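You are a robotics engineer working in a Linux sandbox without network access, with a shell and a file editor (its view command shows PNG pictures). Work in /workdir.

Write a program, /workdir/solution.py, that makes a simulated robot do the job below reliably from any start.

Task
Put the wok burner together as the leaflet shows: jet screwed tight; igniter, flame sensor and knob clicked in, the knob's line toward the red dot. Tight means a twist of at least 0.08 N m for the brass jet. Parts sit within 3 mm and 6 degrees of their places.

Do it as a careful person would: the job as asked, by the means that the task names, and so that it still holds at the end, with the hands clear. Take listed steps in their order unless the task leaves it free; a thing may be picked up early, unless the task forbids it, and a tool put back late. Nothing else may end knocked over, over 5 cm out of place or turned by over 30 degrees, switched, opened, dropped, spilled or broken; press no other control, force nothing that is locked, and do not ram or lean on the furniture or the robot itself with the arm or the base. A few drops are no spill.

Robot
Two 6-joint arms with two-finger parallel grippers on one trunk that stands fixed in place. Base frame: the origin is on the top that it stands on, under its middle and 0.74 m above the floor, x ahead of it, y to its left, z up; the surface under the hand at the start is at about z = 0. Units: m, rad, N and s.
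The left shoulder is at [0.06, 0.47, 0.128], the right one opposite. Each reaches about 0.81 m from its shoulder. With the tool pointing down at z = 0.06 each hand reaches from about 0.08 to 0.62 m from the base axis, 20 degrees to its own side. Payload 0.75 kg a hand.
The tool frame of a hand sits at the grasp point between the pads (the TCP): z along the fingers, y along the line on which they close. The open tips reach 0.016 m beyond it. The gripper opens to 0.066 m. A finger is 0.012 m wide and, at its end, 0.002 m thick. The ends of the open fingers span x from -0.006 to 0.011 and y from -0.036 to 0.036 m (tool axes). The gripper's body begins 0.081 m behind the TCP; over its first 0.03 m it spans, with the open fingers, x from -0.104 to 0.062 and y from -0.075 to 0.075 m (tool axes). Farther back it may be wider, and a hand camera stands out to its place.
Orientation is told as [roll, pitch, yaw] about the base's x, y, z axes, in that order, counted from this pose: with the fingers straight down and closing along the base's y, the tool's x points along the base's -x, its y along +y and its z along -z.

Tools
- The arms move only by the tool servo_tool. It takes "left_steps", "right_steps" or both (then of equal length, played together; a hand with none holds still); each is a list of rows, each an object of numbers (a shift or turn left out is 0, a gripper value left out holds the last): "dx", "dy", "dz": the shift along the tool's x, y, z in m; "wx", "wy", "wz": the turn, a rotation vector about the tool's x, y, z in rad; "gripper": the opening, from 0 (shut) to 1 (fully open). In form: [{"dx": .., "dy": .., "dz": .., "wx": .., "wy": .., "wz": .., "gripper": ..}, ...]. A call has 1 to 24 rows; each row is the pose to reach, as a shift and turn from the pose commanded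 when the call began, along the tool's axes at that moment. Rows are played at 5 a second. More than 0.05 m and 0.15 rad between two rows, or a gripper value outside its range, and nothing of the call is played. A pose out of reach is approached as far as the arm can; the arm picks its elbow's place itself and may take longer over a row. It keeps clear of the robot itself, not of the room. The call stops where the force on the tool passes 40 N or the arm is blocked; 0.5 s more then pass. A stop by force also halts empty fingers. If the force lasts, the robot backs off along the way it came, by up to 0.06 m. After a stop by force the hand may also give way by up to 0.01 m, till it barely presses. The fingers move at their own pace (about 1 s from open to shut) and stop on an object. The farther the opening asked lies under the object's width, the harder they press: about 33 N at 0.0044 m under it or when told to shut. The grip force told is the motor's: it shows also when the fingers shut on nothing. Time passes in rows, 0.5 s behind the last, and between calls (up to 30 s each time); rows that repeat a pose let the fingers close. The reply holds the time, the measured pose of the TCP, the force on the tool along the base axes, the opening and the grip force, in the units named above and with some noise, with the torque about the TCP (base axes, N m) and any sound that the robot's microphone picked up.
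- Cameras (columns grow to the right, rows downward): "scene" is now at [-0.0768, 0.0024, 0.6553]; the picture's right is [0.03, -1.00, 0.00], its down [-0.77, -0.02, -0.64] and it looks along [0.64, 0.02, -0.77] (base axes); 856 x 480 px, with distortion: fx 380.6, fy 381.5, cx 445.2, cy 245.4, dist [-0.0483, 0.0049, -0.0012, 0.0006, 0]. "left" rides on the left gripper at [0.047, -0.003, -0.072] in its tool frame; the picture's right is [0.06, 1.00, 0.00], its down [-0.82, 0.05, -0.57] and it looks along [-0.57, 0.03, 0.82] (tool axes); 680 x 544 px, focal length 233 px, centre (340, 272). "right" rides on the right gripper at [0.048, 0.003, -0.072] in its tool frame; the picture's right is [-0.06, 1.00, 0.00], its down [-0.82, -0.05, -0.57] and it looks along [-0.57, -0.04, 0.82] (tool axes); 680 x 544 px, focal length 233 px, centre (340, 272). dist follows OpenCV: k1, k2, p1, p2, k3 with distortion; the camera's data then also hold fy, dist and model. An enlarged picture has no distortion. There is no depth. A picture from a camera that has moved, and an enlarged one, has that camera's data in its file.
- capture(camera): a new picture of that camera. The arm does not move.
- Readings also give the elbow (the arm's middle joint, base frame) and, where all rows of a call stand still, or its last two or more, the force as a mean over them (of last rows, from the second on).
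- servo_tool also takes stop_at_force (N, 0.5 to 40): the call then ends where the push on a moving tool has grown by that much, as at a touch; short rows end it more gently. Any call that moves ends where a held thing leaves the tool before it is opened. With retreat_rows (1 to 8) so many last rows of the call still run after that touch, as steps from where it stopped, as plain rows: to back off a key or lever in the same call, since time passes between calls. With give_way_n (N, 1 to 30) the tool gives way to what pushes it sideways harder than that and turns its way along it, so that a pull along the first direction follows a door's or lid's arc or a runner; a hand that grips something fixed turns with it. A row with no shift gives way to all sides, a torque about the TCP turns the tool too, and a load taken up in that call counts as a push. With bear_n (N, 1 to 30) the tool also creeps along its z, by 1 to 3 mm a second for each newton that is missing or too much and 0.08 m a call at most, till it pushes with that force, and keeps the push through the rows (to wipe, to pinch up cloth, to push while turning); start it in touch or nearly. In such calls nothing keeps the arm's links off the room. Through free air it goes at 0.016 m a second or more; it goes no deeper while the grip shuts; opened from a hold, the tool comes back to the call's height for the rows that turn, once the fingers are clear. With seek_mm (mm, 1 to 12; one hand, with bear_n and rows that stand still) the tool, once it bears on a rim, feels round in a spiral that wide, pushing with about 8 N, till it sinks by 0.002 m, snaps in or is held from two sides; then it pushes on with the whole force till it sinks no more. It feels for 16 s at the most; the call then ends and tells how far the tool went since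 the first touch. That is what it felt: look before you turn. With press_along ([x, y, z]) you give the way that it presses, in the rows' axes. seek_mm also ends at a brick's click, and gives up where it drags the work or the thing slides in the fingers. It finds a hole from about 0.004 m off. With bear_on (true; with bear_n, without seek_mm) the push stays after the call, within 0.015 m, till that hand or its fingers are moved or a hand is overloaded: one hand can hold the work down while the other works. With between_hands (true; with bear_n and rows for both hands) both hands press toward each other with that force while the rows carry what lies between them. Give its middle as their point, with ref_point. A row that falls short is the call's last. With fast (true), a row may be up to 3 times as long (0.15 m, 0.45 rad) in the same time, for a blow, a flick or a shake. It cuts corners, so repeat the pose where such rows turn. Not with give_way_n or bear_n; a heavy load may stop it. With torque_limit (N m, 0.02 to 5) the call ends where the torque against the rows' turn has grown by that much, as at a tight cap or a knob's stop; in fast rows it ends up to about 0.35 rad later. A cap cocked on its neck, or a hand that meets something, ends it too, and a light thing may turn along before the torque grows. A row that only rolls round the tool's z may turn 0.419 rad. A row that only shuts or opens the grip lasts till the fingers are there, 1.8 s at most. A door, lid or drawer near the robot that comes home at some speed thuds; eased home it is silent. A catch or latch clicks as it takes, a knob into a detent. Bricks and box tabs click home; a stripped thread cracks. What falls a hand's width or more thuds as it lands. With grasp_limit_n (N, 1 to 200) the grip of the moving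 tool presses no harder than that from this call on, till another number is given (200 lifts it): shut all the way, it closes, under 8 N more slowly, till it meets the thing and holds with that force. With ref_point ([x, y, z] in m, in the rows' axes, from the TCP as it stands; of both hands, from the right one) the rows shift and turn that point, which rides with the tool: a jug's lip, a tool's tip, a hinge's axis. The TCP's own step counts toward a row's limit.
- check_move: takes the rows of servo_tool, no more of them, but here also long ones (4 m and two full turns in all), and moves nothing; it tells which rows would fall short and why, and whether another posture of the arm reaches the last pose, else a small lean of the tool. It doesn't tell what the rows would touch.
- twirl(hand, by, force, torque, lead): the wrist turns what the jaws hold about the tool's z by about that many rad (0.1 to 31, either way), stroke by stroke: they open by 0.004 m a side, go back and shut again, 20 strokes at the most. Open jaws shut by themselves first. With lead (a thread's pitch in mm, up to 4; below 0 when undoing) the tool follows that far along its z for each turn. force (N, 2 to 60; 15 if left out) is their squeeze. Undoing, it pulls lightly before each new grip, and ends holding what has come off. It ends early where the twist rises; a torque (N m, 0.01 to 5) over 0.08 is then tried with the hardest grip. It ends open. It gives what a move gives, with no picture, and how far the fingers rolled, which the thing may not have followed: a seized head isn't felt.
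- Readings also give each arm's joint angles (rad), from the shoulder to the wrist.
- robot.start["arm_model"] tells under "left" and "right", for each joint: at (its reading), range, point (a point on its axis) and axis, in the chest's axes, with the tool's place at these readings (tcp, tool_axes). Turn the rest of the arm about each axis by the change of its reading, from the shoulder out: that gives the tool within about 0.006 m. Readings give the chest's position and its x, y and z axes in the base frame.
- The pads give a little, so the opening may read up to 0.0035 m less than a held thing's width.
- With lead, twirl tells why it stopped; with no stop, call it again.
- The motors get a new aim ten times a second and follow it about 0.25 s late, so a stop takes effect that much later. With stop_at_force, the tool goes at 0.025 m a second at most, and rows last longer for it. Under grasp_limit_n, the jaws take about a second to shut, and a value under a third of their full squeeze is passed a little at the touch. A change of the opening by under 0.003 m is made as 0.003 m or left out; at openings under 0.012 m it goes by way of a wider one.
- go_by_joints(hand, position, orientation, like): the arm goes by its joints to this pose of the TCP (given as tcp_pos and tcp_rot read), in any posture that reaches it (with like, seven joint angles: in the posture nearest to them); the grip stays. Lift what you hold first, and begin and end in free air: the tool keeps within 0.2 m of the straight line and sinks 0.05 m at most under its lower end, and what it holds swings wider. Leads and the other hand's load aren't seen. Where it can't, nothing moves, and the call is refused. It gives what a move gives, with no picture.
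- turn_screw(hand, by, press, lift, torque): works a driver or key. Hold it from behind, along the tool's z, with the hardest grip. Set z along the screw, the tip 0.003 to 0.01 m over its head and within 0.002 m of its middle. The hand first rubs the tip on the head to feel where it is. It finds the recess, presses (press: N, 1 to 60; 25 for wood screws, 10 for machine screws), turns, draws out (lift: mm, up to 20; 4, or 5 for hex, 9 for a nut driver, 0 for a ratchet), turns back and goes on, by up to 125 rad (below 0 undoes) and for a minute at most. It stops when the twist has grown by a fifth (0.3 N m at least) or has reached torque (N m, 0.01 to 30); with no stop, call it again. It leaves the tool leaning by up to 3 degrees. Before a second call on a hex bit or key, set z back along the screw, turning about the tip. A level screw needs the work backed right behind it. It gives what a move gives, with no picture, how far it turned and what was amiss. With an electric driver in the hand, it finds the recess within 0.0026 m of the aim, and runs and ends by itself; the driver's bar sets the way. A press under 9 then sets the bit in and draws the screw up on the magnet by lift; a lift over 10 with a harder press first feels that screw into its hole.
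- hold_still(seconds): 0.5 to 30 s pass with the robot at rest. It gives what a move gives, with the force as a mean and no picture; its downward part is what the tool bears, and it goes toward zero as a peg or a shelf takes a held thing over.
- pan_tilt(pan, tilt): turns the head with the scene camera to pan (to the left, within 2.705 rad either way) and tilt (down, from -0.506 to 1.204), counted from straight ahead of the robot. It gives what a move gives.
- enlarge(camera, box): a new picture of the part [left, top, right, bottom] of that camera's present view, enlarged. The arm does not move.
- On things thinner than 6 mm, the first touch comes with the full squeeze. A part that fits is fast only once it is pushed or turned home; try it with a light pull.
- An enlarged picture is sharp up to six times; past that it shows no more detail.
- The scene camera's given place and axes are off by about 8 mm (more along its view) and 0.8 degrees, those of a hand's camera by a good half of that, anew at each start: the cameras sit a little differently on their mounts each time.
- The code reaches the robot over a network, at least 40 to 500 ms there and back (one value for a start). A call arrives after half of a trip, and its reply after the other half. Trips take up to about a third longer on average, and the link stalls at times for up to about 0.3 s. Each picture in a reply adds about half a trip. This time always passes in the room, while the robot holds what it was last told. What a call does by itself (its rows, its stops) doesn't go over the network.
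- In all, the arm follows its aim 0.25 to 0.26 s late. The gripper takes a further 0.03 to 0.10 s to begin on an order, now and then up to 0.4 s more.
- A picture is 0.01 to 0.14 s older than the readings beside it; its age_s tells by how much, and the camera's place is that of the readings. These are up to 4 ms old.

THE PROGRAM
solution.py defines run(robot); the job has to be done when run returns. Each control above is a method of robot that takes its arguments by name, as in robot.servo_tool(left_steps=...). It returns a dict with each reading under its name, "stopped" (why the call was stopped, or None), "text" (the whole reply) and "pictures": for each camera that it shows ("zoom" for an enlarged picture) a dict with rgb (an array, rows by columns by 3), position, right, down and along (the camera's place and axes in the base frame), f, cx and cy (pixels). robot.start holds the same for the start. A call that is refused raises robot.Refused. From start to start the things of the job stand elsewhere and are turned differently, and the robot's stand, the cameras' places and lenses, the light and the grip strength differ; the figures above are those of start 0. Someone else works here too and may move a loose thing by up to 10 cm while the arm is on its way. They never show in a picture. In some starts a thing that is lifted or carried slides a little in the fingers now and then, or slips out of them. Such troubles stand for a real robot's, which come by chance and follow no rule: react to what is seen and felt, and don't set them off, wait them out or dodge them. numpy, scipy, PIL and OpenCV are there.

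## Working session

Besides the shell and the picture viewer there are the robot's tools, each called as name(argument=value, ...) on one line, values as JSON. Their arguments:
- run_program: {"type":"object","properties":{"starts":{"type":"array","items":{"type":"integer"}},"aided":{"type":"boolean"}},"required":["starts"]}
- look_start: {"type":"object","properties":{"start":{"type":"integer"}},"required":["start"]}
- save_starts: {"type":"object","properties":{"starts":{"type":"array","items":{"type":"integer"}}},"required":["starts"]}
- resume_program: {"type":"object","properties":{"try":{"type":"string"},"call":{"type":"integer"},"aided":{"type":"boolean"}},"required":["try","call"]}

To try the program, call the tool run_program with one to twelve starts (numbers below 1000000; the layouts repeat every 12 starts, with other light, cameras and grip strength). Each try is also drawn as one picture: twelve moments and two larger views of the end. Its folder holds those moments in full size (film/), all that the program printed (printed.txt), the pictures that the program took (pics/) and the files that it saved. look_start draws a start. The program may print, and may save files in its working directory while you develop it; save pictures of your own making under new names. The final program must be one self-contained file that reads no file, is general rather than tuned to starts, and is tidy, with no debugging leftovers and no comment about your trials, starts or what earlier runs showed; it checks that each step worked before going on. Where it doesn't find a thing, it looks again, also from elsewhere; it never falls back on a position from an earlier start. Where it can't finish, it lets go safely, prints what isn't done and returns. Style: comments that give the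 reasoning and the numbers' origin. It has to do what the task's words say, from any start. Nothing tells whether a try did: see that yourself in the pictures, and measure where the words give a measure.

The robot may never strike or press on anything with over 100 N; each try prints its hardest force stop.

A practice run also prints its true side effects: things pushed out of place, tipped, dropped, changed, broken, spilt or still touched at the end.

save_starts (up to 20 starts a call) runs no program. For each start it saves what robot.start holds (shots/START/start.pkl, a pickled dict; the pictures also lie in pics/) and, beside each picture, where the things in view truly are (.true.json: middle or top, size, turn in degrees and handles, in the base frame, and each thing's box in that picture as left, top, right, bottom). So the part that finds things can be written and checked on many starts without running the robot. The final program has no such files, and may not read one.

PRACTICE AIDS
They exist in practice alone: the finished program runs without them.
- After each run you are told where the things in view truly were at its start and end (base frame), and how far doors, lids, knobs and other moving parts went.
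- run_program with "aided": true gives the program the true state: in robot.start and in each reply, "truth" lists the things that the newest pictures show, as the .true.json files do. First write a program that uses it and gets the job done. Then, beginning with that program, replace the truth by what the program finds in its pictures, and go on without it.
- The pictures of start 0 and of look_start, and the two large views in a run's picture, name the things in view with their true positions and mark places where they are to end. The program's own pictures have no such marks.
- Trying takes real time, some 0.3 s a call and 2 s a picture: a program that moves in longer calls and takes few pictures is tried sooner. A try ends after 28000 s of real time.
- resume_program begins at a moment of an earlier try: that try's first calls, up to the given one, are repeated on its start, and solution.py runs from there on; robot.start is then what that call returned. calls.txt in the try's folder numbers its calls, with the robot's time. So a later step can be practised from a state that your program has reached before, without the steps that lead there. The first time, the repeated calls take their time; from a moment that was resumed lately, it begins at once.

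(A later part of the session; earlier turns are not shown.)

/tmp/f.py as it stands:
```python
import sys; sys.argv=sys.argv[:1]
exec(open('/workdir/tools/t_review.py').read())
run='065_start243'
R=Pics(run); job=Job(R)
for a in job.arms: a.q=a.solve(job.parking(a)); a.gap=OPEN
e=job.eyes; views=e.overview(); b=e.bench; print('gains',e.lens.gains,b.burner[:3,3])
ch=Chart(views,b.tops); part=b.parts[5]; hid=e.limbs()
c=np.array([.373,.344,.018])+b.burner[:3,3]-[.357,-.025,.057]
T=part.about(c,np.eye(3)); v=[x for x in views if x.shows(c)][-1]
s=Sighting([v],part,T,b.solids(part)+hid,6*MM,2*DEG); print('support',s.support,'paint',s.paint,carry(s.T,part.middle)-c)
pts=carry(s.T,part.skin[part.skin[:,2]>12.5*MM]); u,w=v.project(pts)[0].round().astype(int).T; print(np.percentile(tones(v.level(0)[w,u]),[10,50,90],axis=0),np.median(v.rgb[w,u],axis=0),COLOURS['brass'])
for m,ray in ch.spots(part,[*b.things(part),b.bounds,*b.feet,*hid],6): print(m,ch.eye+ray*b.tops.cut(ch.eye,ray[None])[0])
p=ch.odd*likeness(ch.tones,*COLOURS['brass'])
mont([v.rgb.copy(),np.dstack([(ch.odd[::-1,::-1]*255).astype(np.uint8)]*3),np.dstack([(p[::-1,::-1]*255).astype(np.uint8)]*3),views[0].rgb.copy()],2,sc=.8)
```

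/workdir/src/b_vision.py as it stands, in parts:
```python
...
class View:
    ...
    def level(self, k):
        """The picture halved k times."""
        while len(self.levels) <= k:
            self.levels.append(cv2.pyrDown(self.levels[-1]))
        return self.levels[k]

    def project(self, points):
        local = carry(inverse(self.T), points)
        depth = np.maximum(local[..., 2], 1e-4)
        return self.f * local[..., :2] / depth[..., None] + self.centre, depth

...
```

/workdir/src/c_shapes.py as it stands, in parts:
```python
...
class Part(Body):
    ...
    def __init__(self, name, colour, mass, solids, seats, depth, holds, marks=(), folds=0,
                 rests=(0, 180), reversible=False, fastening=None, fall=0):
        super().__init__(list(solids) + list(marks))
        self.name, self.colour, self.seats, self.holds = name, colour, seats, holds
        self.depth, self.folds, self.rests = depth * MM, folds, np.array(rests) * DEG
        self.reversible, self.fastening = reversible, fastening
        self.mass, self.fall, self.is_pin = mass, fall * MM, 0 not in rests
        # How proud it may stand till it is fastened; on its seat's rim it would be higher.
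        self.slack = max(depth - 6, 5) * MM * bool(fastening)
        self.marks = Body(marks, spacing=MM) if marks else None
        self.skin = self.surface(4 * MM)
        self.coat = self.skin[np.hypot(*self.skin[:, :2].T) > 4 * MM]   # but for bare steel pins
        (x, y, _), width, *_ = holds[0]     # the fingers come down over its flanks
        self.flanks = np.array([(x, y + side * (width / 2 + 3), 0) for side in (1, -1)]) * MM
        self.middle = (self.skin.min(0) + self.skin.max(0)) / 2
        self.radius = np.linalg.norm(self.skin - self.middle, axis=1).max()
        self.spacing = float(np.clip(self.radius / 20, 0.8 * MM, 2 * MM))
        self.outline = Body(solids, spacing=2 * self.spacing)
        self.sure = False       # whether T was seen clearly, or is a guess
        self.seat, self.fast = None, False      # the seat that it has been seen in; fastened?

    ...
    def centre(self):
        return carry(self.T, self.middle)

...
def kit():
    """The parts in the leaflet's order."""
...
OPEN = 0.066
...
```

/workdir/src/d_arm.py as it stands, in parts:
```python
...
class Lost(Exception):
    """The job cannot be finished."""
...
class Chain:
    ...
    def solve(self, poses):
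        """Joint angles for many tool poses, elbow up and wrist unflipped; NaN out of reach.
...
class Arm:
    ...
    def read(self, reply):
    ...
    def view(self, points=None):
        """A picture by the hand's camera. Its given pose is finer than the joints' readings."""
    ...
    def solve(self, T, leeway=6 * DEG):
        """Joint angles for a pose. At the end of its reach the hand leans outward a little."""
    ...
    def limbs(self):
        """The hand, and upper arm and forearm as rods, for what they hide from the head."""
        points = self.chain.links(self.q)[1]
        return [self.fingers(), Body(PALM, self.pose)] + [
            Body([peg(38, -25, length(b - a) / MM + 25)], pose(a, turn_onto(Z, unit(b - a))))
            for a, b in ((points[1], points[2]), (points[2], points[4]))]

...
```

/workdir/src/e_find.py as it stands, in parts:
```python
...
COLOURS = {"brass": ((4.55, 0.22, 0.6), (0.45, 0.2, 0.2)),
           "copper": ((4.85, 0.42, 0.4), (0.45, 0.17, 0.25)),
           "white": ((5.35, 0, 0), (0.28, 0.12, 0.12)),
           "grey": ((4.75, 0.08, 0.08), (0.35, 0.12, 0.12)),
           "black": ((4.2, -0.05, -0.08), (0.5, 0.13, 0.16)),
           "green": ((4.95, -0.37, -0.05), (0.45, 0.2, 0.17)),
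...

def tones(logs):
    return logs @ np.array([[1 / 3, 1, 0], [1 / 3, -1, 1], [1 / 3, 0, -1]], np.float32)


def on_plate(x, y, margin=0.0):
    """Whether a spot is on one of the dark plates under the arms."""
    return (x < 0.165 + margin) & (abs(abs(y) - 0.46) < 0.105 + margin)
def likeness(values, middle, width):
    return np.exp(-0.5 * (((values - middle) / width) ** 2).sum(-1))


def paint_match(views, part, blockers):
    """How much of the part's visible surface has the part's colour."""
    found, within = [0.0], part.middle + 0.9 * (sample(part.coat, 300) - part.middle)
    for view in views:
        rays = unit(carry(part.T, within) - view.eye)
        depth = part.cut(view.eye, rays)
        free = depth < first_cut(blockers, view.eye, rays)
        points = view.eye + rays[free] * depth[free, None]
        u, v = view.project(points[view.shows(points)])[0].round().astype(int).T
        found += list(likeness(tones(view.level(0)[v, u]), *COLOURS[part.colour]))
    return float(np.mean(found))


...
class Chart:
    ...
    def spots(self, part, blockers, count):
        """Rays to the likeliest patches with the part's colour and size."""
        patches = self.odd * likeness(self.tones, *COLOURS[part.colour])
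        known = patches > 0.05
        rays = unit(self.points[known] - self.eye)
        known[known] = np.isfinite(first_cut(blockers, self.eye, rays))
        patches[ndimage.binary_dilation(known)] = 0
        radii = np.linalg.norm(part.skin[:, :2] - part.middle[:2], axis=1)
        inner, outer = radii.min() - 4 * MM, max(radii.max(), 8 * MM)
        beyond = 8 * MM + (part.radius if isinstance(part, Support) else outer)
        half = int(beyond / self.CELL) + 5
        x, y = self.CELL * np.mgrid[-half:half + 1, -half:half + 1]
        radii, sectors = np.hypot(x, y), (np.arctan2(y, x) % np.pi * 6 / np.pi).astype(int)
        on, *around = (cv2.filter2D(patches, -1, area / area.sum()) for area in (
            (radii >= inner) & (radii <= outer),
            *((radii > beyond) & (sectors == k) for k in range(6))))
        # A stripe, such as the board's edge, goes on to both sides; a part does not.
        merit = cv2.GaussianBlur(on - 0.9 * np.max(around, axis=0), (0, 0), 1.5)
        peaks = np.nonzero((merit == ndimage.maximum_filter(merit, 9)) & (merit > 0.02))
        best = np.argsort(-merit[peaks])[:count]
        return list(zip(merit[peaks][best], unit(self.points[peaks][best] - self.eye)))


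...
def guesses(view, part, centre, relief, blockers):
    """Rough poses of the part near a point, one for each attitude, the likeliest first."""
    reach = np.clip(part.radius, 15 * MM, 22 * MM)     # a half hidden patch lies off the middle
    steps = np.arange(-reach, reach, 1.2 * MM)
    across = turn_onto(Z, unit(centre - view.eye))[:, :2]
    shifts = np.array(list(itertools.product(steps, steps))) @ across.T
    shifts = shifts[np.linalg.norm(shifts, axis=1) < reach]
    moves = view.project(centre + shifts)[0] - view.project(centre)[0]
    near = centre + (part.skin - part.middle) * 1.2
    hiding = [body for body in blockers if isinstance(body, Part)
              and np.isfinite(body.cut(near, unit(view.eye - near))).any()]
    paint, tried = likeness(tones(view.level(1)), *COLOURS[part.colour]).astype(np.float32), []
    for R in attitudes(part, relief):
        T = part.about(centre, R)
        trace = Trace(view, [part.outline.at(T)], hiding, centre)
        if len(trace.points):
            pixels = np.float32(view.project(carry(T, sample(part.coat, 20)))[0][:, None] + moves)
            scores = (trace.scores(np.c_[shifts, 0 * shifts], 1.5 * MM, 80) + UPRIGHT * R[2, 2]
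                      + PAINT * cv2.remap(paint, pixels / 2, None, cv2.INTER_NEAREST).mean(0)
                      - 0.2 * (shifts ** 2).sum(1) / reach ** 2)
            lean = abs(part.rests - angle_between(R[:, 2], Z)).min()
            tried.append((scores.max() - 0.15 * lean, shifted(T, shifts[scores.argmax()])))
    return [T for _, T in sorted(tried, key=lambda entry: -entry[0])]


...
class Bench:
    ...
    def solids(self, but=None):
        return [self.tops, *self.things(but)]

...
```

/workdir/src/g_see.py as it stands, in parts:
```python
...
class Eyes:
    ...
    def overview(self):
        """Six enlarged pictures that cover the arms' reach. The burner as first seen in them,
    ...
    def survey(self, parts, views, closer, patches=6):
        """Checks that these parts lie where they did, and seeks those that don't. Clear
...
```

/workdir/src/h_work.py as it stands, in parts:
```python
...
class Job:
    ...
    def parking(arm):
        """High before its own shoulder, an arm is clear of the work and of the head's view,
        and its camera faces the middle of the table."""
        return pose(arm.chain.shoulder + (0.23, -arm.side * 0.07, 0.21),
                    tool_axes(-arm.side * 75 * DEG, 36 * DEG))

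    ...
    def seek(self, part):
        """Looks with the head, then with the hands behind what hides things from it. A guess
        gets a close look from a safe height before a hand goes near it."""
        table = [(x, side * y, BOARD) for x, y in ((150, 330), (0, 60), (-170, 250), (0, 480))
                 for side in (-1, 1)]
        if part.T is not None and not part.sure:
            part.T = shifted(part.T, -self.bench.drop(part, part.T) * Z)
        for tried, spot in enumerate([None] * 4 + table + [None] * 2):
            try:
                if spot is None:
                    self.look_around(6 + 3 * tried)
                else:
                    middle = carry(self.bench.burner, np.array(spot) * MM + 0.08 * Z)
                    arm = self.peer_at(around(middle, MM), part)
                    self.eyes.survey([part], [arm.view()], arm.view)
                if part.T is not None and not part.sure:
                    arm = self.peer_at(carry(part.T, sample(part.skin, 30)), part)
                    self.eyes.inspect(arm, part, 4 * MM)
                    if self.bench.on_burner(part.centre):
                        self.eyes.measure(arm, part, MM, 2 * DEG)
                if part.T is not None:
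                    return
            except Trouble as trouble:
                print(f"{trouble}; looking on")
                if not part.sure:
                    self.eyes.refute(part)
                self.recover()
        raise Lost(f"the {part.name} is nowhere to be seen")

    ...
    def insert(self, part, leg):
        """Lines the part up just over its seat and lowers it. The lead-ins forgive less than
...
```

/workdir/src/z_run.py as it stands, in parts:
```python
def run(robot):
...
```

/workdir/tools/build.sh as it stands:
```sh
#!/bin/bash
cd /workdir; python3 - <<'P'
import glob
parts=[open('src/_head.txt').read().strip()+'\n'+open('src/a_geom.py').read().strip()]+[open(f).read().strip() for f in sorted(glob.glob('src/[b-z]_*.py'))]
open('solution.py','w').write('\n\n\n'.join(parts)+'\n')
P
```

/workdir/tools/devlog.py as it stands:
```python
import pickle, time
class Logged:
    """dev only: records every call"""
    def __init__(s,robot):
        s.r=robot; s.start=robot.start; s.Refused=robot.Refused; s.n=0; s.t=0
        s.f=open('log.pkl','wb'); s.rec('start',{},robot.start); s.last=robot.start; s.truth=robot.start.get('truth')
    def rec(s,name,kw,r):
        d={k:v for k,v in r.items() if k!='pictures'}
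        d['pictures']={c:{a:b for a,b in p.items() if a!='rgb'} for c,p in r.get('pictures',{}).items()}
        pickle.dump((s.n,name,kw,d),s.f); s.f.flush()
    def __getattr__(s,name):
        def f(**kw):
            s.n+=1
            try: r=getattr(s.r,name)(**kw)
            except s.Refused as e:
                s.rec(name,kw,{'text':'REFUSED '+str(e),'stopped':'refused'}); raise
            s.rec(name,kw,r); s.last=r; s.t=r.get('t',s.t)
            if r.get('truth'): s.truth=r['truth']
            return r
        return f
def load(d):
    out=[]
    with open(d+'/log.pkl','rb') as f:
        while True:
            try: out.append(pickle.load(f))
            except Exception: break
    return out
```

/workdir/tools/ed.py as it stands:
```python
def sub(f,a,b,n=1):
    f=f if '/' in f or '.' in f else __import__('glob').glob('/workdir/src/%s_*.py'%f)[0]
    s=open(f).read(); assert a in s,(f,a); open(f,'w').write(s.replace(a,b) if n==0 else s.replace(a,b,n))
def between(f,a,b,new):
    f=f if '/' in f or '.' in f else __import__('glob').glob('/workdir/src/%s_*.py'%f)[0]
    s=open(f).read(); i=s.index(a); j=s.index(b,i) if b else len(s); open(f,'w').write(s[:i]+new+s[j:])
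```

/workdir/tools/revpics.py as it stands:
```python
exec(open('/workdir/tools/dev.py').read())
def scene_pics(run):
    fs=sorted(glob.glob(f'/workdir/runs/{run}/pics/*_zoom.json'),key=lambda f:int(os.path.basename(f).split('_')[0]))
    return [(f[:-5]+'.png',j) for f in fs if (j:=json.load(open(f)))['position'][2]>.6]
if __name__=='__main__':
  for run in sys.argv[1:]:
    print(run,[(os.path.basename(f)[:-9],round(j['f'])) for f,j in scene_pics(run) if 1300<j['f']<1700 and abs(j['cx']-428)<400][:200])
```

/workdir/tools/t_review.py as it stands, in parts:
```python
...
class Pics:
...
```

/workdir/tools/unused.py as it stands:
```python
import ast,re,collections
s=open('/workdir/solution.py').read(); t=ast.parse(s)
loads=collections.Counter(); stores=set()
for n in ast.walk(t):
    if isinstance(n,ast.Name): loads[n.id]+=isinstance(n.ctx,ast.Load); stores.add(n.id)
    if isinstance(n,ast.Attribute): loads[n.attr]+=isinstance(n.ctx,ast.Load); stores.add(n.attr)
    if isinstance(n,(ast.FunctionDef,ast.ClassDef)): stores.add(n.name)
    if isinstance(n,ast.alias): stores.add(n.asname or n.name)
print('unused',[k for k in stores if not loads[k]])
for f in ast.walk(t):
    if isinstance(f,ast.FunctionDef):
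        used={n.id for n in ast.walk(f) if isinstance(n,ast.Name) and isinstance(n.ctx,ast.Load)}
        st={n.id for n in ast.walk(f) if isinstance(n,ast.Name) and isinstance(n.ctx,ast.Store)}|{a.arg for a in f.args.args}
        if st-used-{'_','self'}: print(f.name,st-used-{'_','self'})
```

```bash
cd /workdir && cat > tools/t_paint.py <<'EOF'
import sys; runs_=sys.argv[1:]; sys.argv=sys.argv[:1]
exec(open('/workdir/tools/t_review.py').read())
cv2.setNumThreads(1)
def one(run):
    R=Pics(run); job=Job(R)
    for a in job.arms: a.q=a.solve(job.parking(a)); a.gap=OPEN
    e=job.eyes; views=e.overview(); b=e.bench
    e.survey(b.parts,views,lambda pts:min(views,key=lambda v:abs(v.project(np.mean(pts,0))[0]/v.size-.5).max()))
    got={}; global tones; old=tones
    for p in b.parts:
        if p.T is not None:
            acc=[]; tones=lambda x:(acc.append(x),old(x))[1]; paint_match(views,p,b.solids(p)+e.limbs()); got[p.name]=np.vstack(acc)
    tones=old; pickle.dump(got,open(f'/tmp/paint_{run}.pkl','wb'))
    return run[-3:]+' '+' '.join('%s:%s'%(p.name.split()[-1][:3],'--' if p.T is None else '%.2f%s(%.2f,%.2f)'%(paint_match(views,p,b.solids(p)+e.limbs()),'' if p.sure else '?',*p.centre[:2])) for p in b.parts if not isinstance(p,Support))
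for r in [os.path.basename(d) for a in runs_ for d in sorted(glob.glob('/workdir/runs/'+a))]: print(one(r),flush=True)
EOF
python3 tools/t_paint.py '065_start24[0-5]' >/dev/null & python3 tools/t_paint.py '065_start24[6-9]' '065_start25*' > /dev/null; wait
cat > /tmp/g.py <<'EOF'
exec(open('/workdir/tools/dev.py').read())
D={f[-7:-4]:pickle.load(open(f,'rb')) for f in sorted(glob.glob('/tmp/paint_*.pkl'))}
for p in kit()[:10]+kit()[-2:]:
    A=np.array([np.median(tones(d[p.name]),0) for d in D.values()])
    print(p.name,COLOURS[p.colour],'\n   min',A.min(0),'med',np.median(A,0),'max',A.max(0),'243',A[3], 'within',np.median([np.percentile(tones(d[p.name])[:,0],[15,85]) for d in D.values()],0))
EOF
python3 /tmp/g.py
```

```text
jet ((4.55, 0.22, 0.6), (0.45, 0.2, 0.2)) 
   min [4.4  0.15 0.41] med [4.61 0.2  0.52] max [5.   0.25 0.62] 243 [4.52 0.24 0.57] within [4.36 5.02]
igniter ((5.35, 0, 0), (0.28, 0.12, 0.12)) 
   min [ 5.21 -0.03 -0.1 ] med [ 5.39 -0.01 -0.04] max [5.5  0.04 0.01] 243 [ 5.38 -0.01 -0.04] within [5.   5.51]
flame sensor ((4.85, 0.42, 0.4), (0.45, 0.17, 0.25)) 
   min [4.34 0.35 0.22] med [4.6  0.38 0.26] max [4.98 0.46 0.44] 243 [4.6  0.45 0.41] within [4.34 5.06]
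mixing tube ((4.75, 0.08, 0.08), (0.35, 0.12, 0.12)) 
   min [4.59 0.07 0.  ] med [4.7  0.13 0.05] max [4.89 0.18 0.13] 243 [4.85 0.14 0.13] within [4.5  5.06]
burner head ((4.75, 0.08, 0.08), (0.35, 0.12, 0.12)) 
   min [4.73 0.03 0.01] med [4.85 0.05 0.03] max [4.98 0.08 0.08] 243 [4.96 0.08 0.08] within [4.47 4.95]
flame ring ((4.55, 0.22, 0.6), (0.45, 0.2, 0.2)) 
   min [4.24 0.22 0.51] med [4.37 0.26 0.63] max [4.43 0.3  1.03] 243 [4.36 0.28 1.03] within [4.18 4.42]
cover ring ((4.2, -0.05, -0.08), (0.5, 0.13, 0.16)) 
   min [ 3.91  0.02 -0.05] med [4.02 0.04 0.  ] max [4.13 0.05 0.05] 243 [4.13 0.04 0.02] within [3.98 4.07]
crown ((4.55, 0.22, 0.6), (0.45, 0.2, 0.2)) 
   min [4.28 0.23 0.34] med [4.39 0.3  0.48] max [4.59 0.37 0.58] 243 [4.47 0.23 0.58] within [4.14 5.07]
centre disc ((4.2, -0.05, -0.08), (0.5, 0.13, 0.16)) 
   min [ 4.23 -0.14 -0.24] med [ 4.61 -0.03 -0.11] max [ 4.78  0.02 -0.01] 243 [ 4.65 -0.14 -0.24] within [4.29 4.82]
pan support ((4.2, -0.05, -0.08), (0.5, 0.13, 0.16)) 
   min [ 4.11  0.04 -0.03] med [4.23 0.12 0.06] max [4.41 0.16 0.12] 243 [4.29 0.16 0.1 ] within [3.99 4.58]
bezel ((4.95, -0.37, -0.05), (0.45, 0.2, 0.17)) 
   min [ 4.9  -0.61 -0.21] med [ 5.1  -0.36 -0.13] max [ 5.39 -0.19 -0.03] 243 [ 4.98 -0.61 -0.17] within [5.01 5.11]
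knob ((4.2, -0.05, -0.08), (0.5, 0.13, 0.16)) 
   min [ 4.19 -0.19 -0.3 ] med [ 4.71 -0.05 -0.15] max [ 5.08  0.06 -0.01] 243 [ 4.78 -0.19 -0.3 ] within [4.11 4.81]
```

```bash
cd /workdir && python3 - <<'EOF'
import sys; sys.path.insert(0,'tools')
from ed import *
sub('e','''def tones(logs):
    return logs @ np.array([[1 / 3, 1, 0], [1 / 3, -1, 1], [1 / 3, 0, -1]], np.float32)
''','''def tones(logs):
    """Some cameras show colours up to 1.7 times as pure as others do. What is purer than the
    purest paint can only be that paint, so the ratios are cut off there."""
    values = logs @ np.float32([[1 / 3, 1, 0], [1 / 3, -1, 1], [1 / 3, 0, -1]])
    return values.clip(np.float32([0, -0.45, -0.18]), np.float32([6, 1.1, 0.7]))
''')
sub('e','''def paint_match(views''','''def painted(part, values):
    """How like the part's colour some tones are."""
    middle, width = COLOURS[part.colour]
    return likeness(values, middle, np.multiply(width, part.leeway))


def paint_match(views''')
sub('e','likeness(tones(view.level(0)[v, u]), *COLOURS[part.colour])','painted(part, tones(view.level(0)[v, u]))')
sub('e','likeness(self.tones, *COLOURS[part.colour])','painted(part, self.tones)')
sub('e','likeness(tones(view.level(1)), *COLOURS[part.colour])','painted(part, tones(view.level(1)))')
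sub('c','''        self.seat, self.fast = None, False ''','''        self.leeway = 1         # on the spread of its colour
        self.seat, self.fast = None, False ''')
sub('h','''        raise Lost(f"the {part.name} is nowhere to be seen")''','''        part.leeway = 1.5       # the light may have changed its colour
        raise Lost(f"the {part.name} is nowhere to be seen")''')
EOF
python3 tools/t_paint.py '065_start24[0-5]' >/tmp/p1a.txt & python3 tools/t_paint.py '065_start24[6-9]' '065_start25*' > /tmp/p1b.txt; wait; cat /tmp/p1a.txt /tmp/p1b.txt; python3 /tmp/f.py
```

```text
240 jet:0.57(0.21,-0.18) ign:0.58?(0.25,-0.15) sen:0.29?(0.19,-0.39) tub:0.50(0.28,0.26) hea:0.67(0.43,0.26) rin:0.78(0.43,0.43) rin:0.62(0.26,0.43) cro:0.40(0.31,-0.15) dis:0.62(0.31,-0.24) bez:0.72(0.31,-0.33) kno:0.44(0.14,-0.27)
241 jet:0.58(0.16,-0.09) ign:0.53?(0.33,-0.44) sen:0.47?(0.18,-0.32) tub:0.58(0.16,0.21) hea:0.72(0.42,0.20) rin:0.64(0.36,0.38) rin:0.54(0.22,0.34) cro:0.32(0.34,-0.20) dis:0.48(0.38,-0.30) bez:0.63(0.35,-0.39) kno:0.53(0.27,-0.46)
242 jet:0.62(0.16,-0.12) ign:0.49?(0.17,-0.12) sen:0.50?(0.18,-0.33) tub:0.47(0.27,0.31) hea:0.56(0.43,0.32) rin:0.73(0.49,0.48) rin:0.59(0.27,0.47) cro:0.33(0.33,-0.10) dis:0.46(0.35,-0.18) bez:0.54(0.34,-0.28) kno:0.26(0.21,-0.26)
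243 jet:0.71(0.17,-0.26) ign:0.76?(0.20,-0.21) sen:0.42?(0.31,-0.41) tub:0.37(0.13,0.19) hea:0.69(0.39,0.20) rin:0.67(0.38,0.35) rin:0.55(0.17,0.31) cro:0.50(0.53,-0.43) dis:0.28(0.38,-0.33) bez:0.66(0.35,-0.39) kno:0.18(0.28,-0.32)
244 jet:0.51(0.27,-0.22) ign:0.60?(0.21,-0.15) sen:0.43?(0.19,-0.26) tub:0.52(0.25,0.30) hea:0.58(0.47,0.22) rin:0.60(0.59,0.39) rin:0.54(0.35,0.42) cro:0.44(0.31,-0.43) dis:0.54(0.32,-0.27) bez:0.70(0.31,-0.36) kno:0.33(0.15,-0.36)
245 jet:0.70(0.18,-0.05) ign:0.72?(0.16,-0.13) sen:0.55?(0.18,-0.37) tub:0.51(0.23,0.26) hea:0.65(0.50,0.27) rin:0.72(0.45,0.47) rin:0.63(0.24,0.40) cro:0.46(0.33,-0.13) dis:0.54(0.34,-0.24) bez:0.67(0.33,-0.31) kno:0.38(0.14,-0.31)
246 jet:0.63(0.17,0.01) ign:0.54?(0.27,-0.18) sen:0.38?(0.17,-0.23) tub:0.65(0.13,0.23) hea:0.69(0.33,0.32) rin:0.66(0.50,0.48) rin:0.43(0.30,0.53) cro:0.30(0.32,-0.10) dis:0.67(0.37,-0.17) bez:0.82(0.33,-0.28) kno:0.59(0.15,-0.32)
247 jet:0.61?(0.16,-0.11) ign:0.61?(0.29,-0.22) sen:0.48?(0.19,-0.27) tub:0.68(0.18,0.28) hea:0.69(0.46,0.27) rin:0.77(0.48,0.46) rin:0.54(0.30,0.43) cro:0.28(0.37,-0.36) dis:0.55(0.31,-0.16) bez:0.81(0.31,-0.31) kno:0.40(0.15,-0.21)
248 jet:0.47(0.23,-0.18) ign:0.66?(0.22,-0.12) sen:0.53?(0.16,-0.22) tub:0.54(0.15,0.23) hea:0.71(0.47,0.28) rin:0.80(0.53,0.46) rin:0.56(0.32,0.40) cro:0.28(0.34,-0.14) dis:0.54?(0.53,-0.37) bez:0.64(0.34,-0.31) kno:0.39(0.18,-0.35)
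249 jet:0.52(0.25,-0.23) ign:0.63?(0.19,-0.20) sen:0.52?(0.21,-0.40) tub:0.60(0.25,0.16) hea:0.74(0.44,0.20) rin:0.72(0.51,0.39) rin:0.62(0.22,0.39) cro:0.53(0.61,-0.36) dis:0.43(0.42,-0.28) bez:0.38(0.40,-0.39) kno:0.21(0.29,-0.45)
250 jet:0.66(0.16,-0.10) ign:0.72?(0.18,-0.19) sen:0.62?(0.21,-0.37) tub:0.58(0.22,0.25) hea:0.69(0.44,0.29) rin:0.71(0.49,0.46) rin:0.56(0.33,0.48) cro:0.45(0.33,-0.12) dis:0.60(0.37,-0.21) bez:0.79(0.33,-0.30) kno:0.49(0.17,-0.32)
251 jet:0.62(0.20,-0.31) ign:0.57?(0.21,-0.23) sen:0.45?(0.15,-0.37) tub:0.48(0.27,0.14) hea:0.73(0.39,0.19) rin:0.72(0.42,0.34) rin:0.59(0.26,0.36) cro:0.33(0.32,-0.23) dis:0.71?(0.55,-0.43) bez:0.67(0.34,-0.41) kno:0.33(0.23,-0.47)
gains [0.97 0.99 1.04] [ 0.36 -0.02  0.06]
support 0.8617093232024782 paint 0.6533710248431301 [ 0.  0. -0.]
[[4.32 0.27 0.57]
 [4.39 0.28 0.7 ]
 [4.6  0.32 0.7 ]] [107.  73.   6.] ((4.55, 0.22, 0.6), (0.45, 0.2, 0.2))
0.4599695061018905 [0.38 0.36 0.02]
0.07247736505941987 [ 0.54 -0.4   0.02]
0.05022656852114933 [ 0.54 -0.5   0.  ]
0.04858298527374813 [ 0.51 -0.46  0.  ]
0.04278839203219888 [ 0.16 -0.31  0.  ]
0.040254533750725546 [ 0.16 -0.22  0.  ]
```

```bash
cd /workdir && tools/build.sh; awk 'length>100' solution.py; python3 tools/unused.py; diff solution.py bak/solution_065.py | head -60
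```

```text
unused ['run', '_']
640d639
<         self.leeway = 1         # on the spread of its colour
1228,1231c1227
<     """Some cameras show colours up to 1.7 times as pure as others do. What is purer than the
<     purest paint can only be that paint, so the ratios are cut off there."""
<     values = logs @ np.float32([[1 / 3, 1, 0], [1 / 3, -1, 1], [1 / 3, 0, -1]])
<     return values.clip(np.float32([0, -0.45, -0.18]), np.float32([6, 1.1, 0.7]))
---
>     return logs @ np.array([[1 / 3, 1, 0], [1 / 3, -1, 1], [1 / 3, 0, -1]], np.float32)
1243,1248d1238
< def painted(part, values):
<     """How like the part's colour some tones are."""
<     middle, width = COLOURS[part.colour]
<     return likeness(values, middle, np.multiply(width, part.leeway))
< 
< 
1258c1248
<         found += list(painted(part, tones(view.level(0)[v, u])))
---
>         found += list(likeness(tones(view.level(0)[v, u]), *COLOURS[part.colour]))
1316c1306
<         patches = self.odd * painted(part, self.tones)
---
>         patches = self.odd * likeness(self.tones, *COLOURS[part.colour])
1444c1434
<     paint, tried = painted(part, tones(view.level(1))).astype(np.float32), []
---
>     paint, tried = likeness(tones(view.level(1)), *COLOURS[part.colour]).astype(np.float32), []
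2393d2382
<         part.leeway = 1.5       # the light may have changed its colour
```

run_program(starts=[243])

```text
start 243: the program ran to its end; ended at 1122 s after 933 calls; force stops 0; side effects: none; picture: runs/066_start243/film.png
truly, at the start (base frame, m): grey mixing tube middle [0.125, 0.181, 0.013], turned -59.0 degrees; grey burner head middle [0.389, 0.187, 0.024], turned -161.0 degrees; large brass flame ring middle [0.373, 0.344, 0.018], turned -2.0 degrees; black cover ring middle [0.171, 0.301, 0.018], turned 17.0 degrees; small brass crown middle [0.52, -0.441, 0.021], turned 125.0 degrees; black centre disc middle [0.374, -0.334, 0.019], turned -151.0 degrees; black pan support arm middle [0.457, -0.207, 0.051], turned 5.0 degrees; black pan support arm middle [0.462, -0.267, 0.051], turned 5.0 degrees; black pan support arm middle [0.467, -0.327, 0.051], turned 5.0 degrees; black pan support arm middle [0.472, -0.387, 0.051], turned 5.0 degrees; green bezel middle [0.348, -0.403, 0.022], turned -85.0 degrees; brass jet middle [0.161, -0.27, 0.008], turned -174.0 degrees; white igniter middle [0.2, -0.22, 0.018], turned -46.0 degrees; copper flame sensor middle [0.304, -0.418, 0.019], turned -177.0 degrees; black control knob middle [0.273, -0.328, 0.023], turned -160.0 degrees; steel burner base middle [0.345, -0.026, 0.044], turned -85.0 degrees
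truly, at the end (base frame, m): grey mixing tube middle [0.357, -0.026, 0.07], turned 107.0 degrees; grey burner head middle [0.358, -0.026, 0.088], turned 34.0 degrees; large brass flame ring middle [0.358, -0.026, 0.095], turned 167.0 degrees; black cover ring middle [0.358, -0.025, 0.102], turned -151.0 degrees; small brass crown middle [0.358, -0.026, 0.098], turned 71.0 degrees; black centre disc middle [0.358, -0.025, 0.107], turned -116.0 degrees; black pan support arm middle [0.304, -0.089, 0.096], turned -130.0 degrees; black pan support arm middle [0.421, -0.079, 0.096], turned -40.0 degrees; black pan support arm middle [0.411, 0.039, 0.096], turned 50.0 degrees; black pan support arm middle [0.293, 0.028, 0.096], turned 140.0 degrees; green bezel middle [0.243, -0.035, 0.059], turned -60.0 degrees; brass jet middle [0.357, -0.025, 0.069], turned -76.0 degrees; white igniter middle [0.351, 0.044, 0.079], turned -62.0 degrees; copper flame sensor middle [0.363, -0.094, 0.079], turned -60.0 degrees; black control knob middle [0.243, -0.035, 0.074], turned -84.0 degrees
The wok burner is put together.
```

```bash
cd /workdir && cp solution.py bak/solution_066.py && cp -r src bak/src_066 && df -h /workdir | tail -1 && du -sh runs
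```

```text
/dev/vda        252G  8.0G   74G  10% /
5.2G	runs
```

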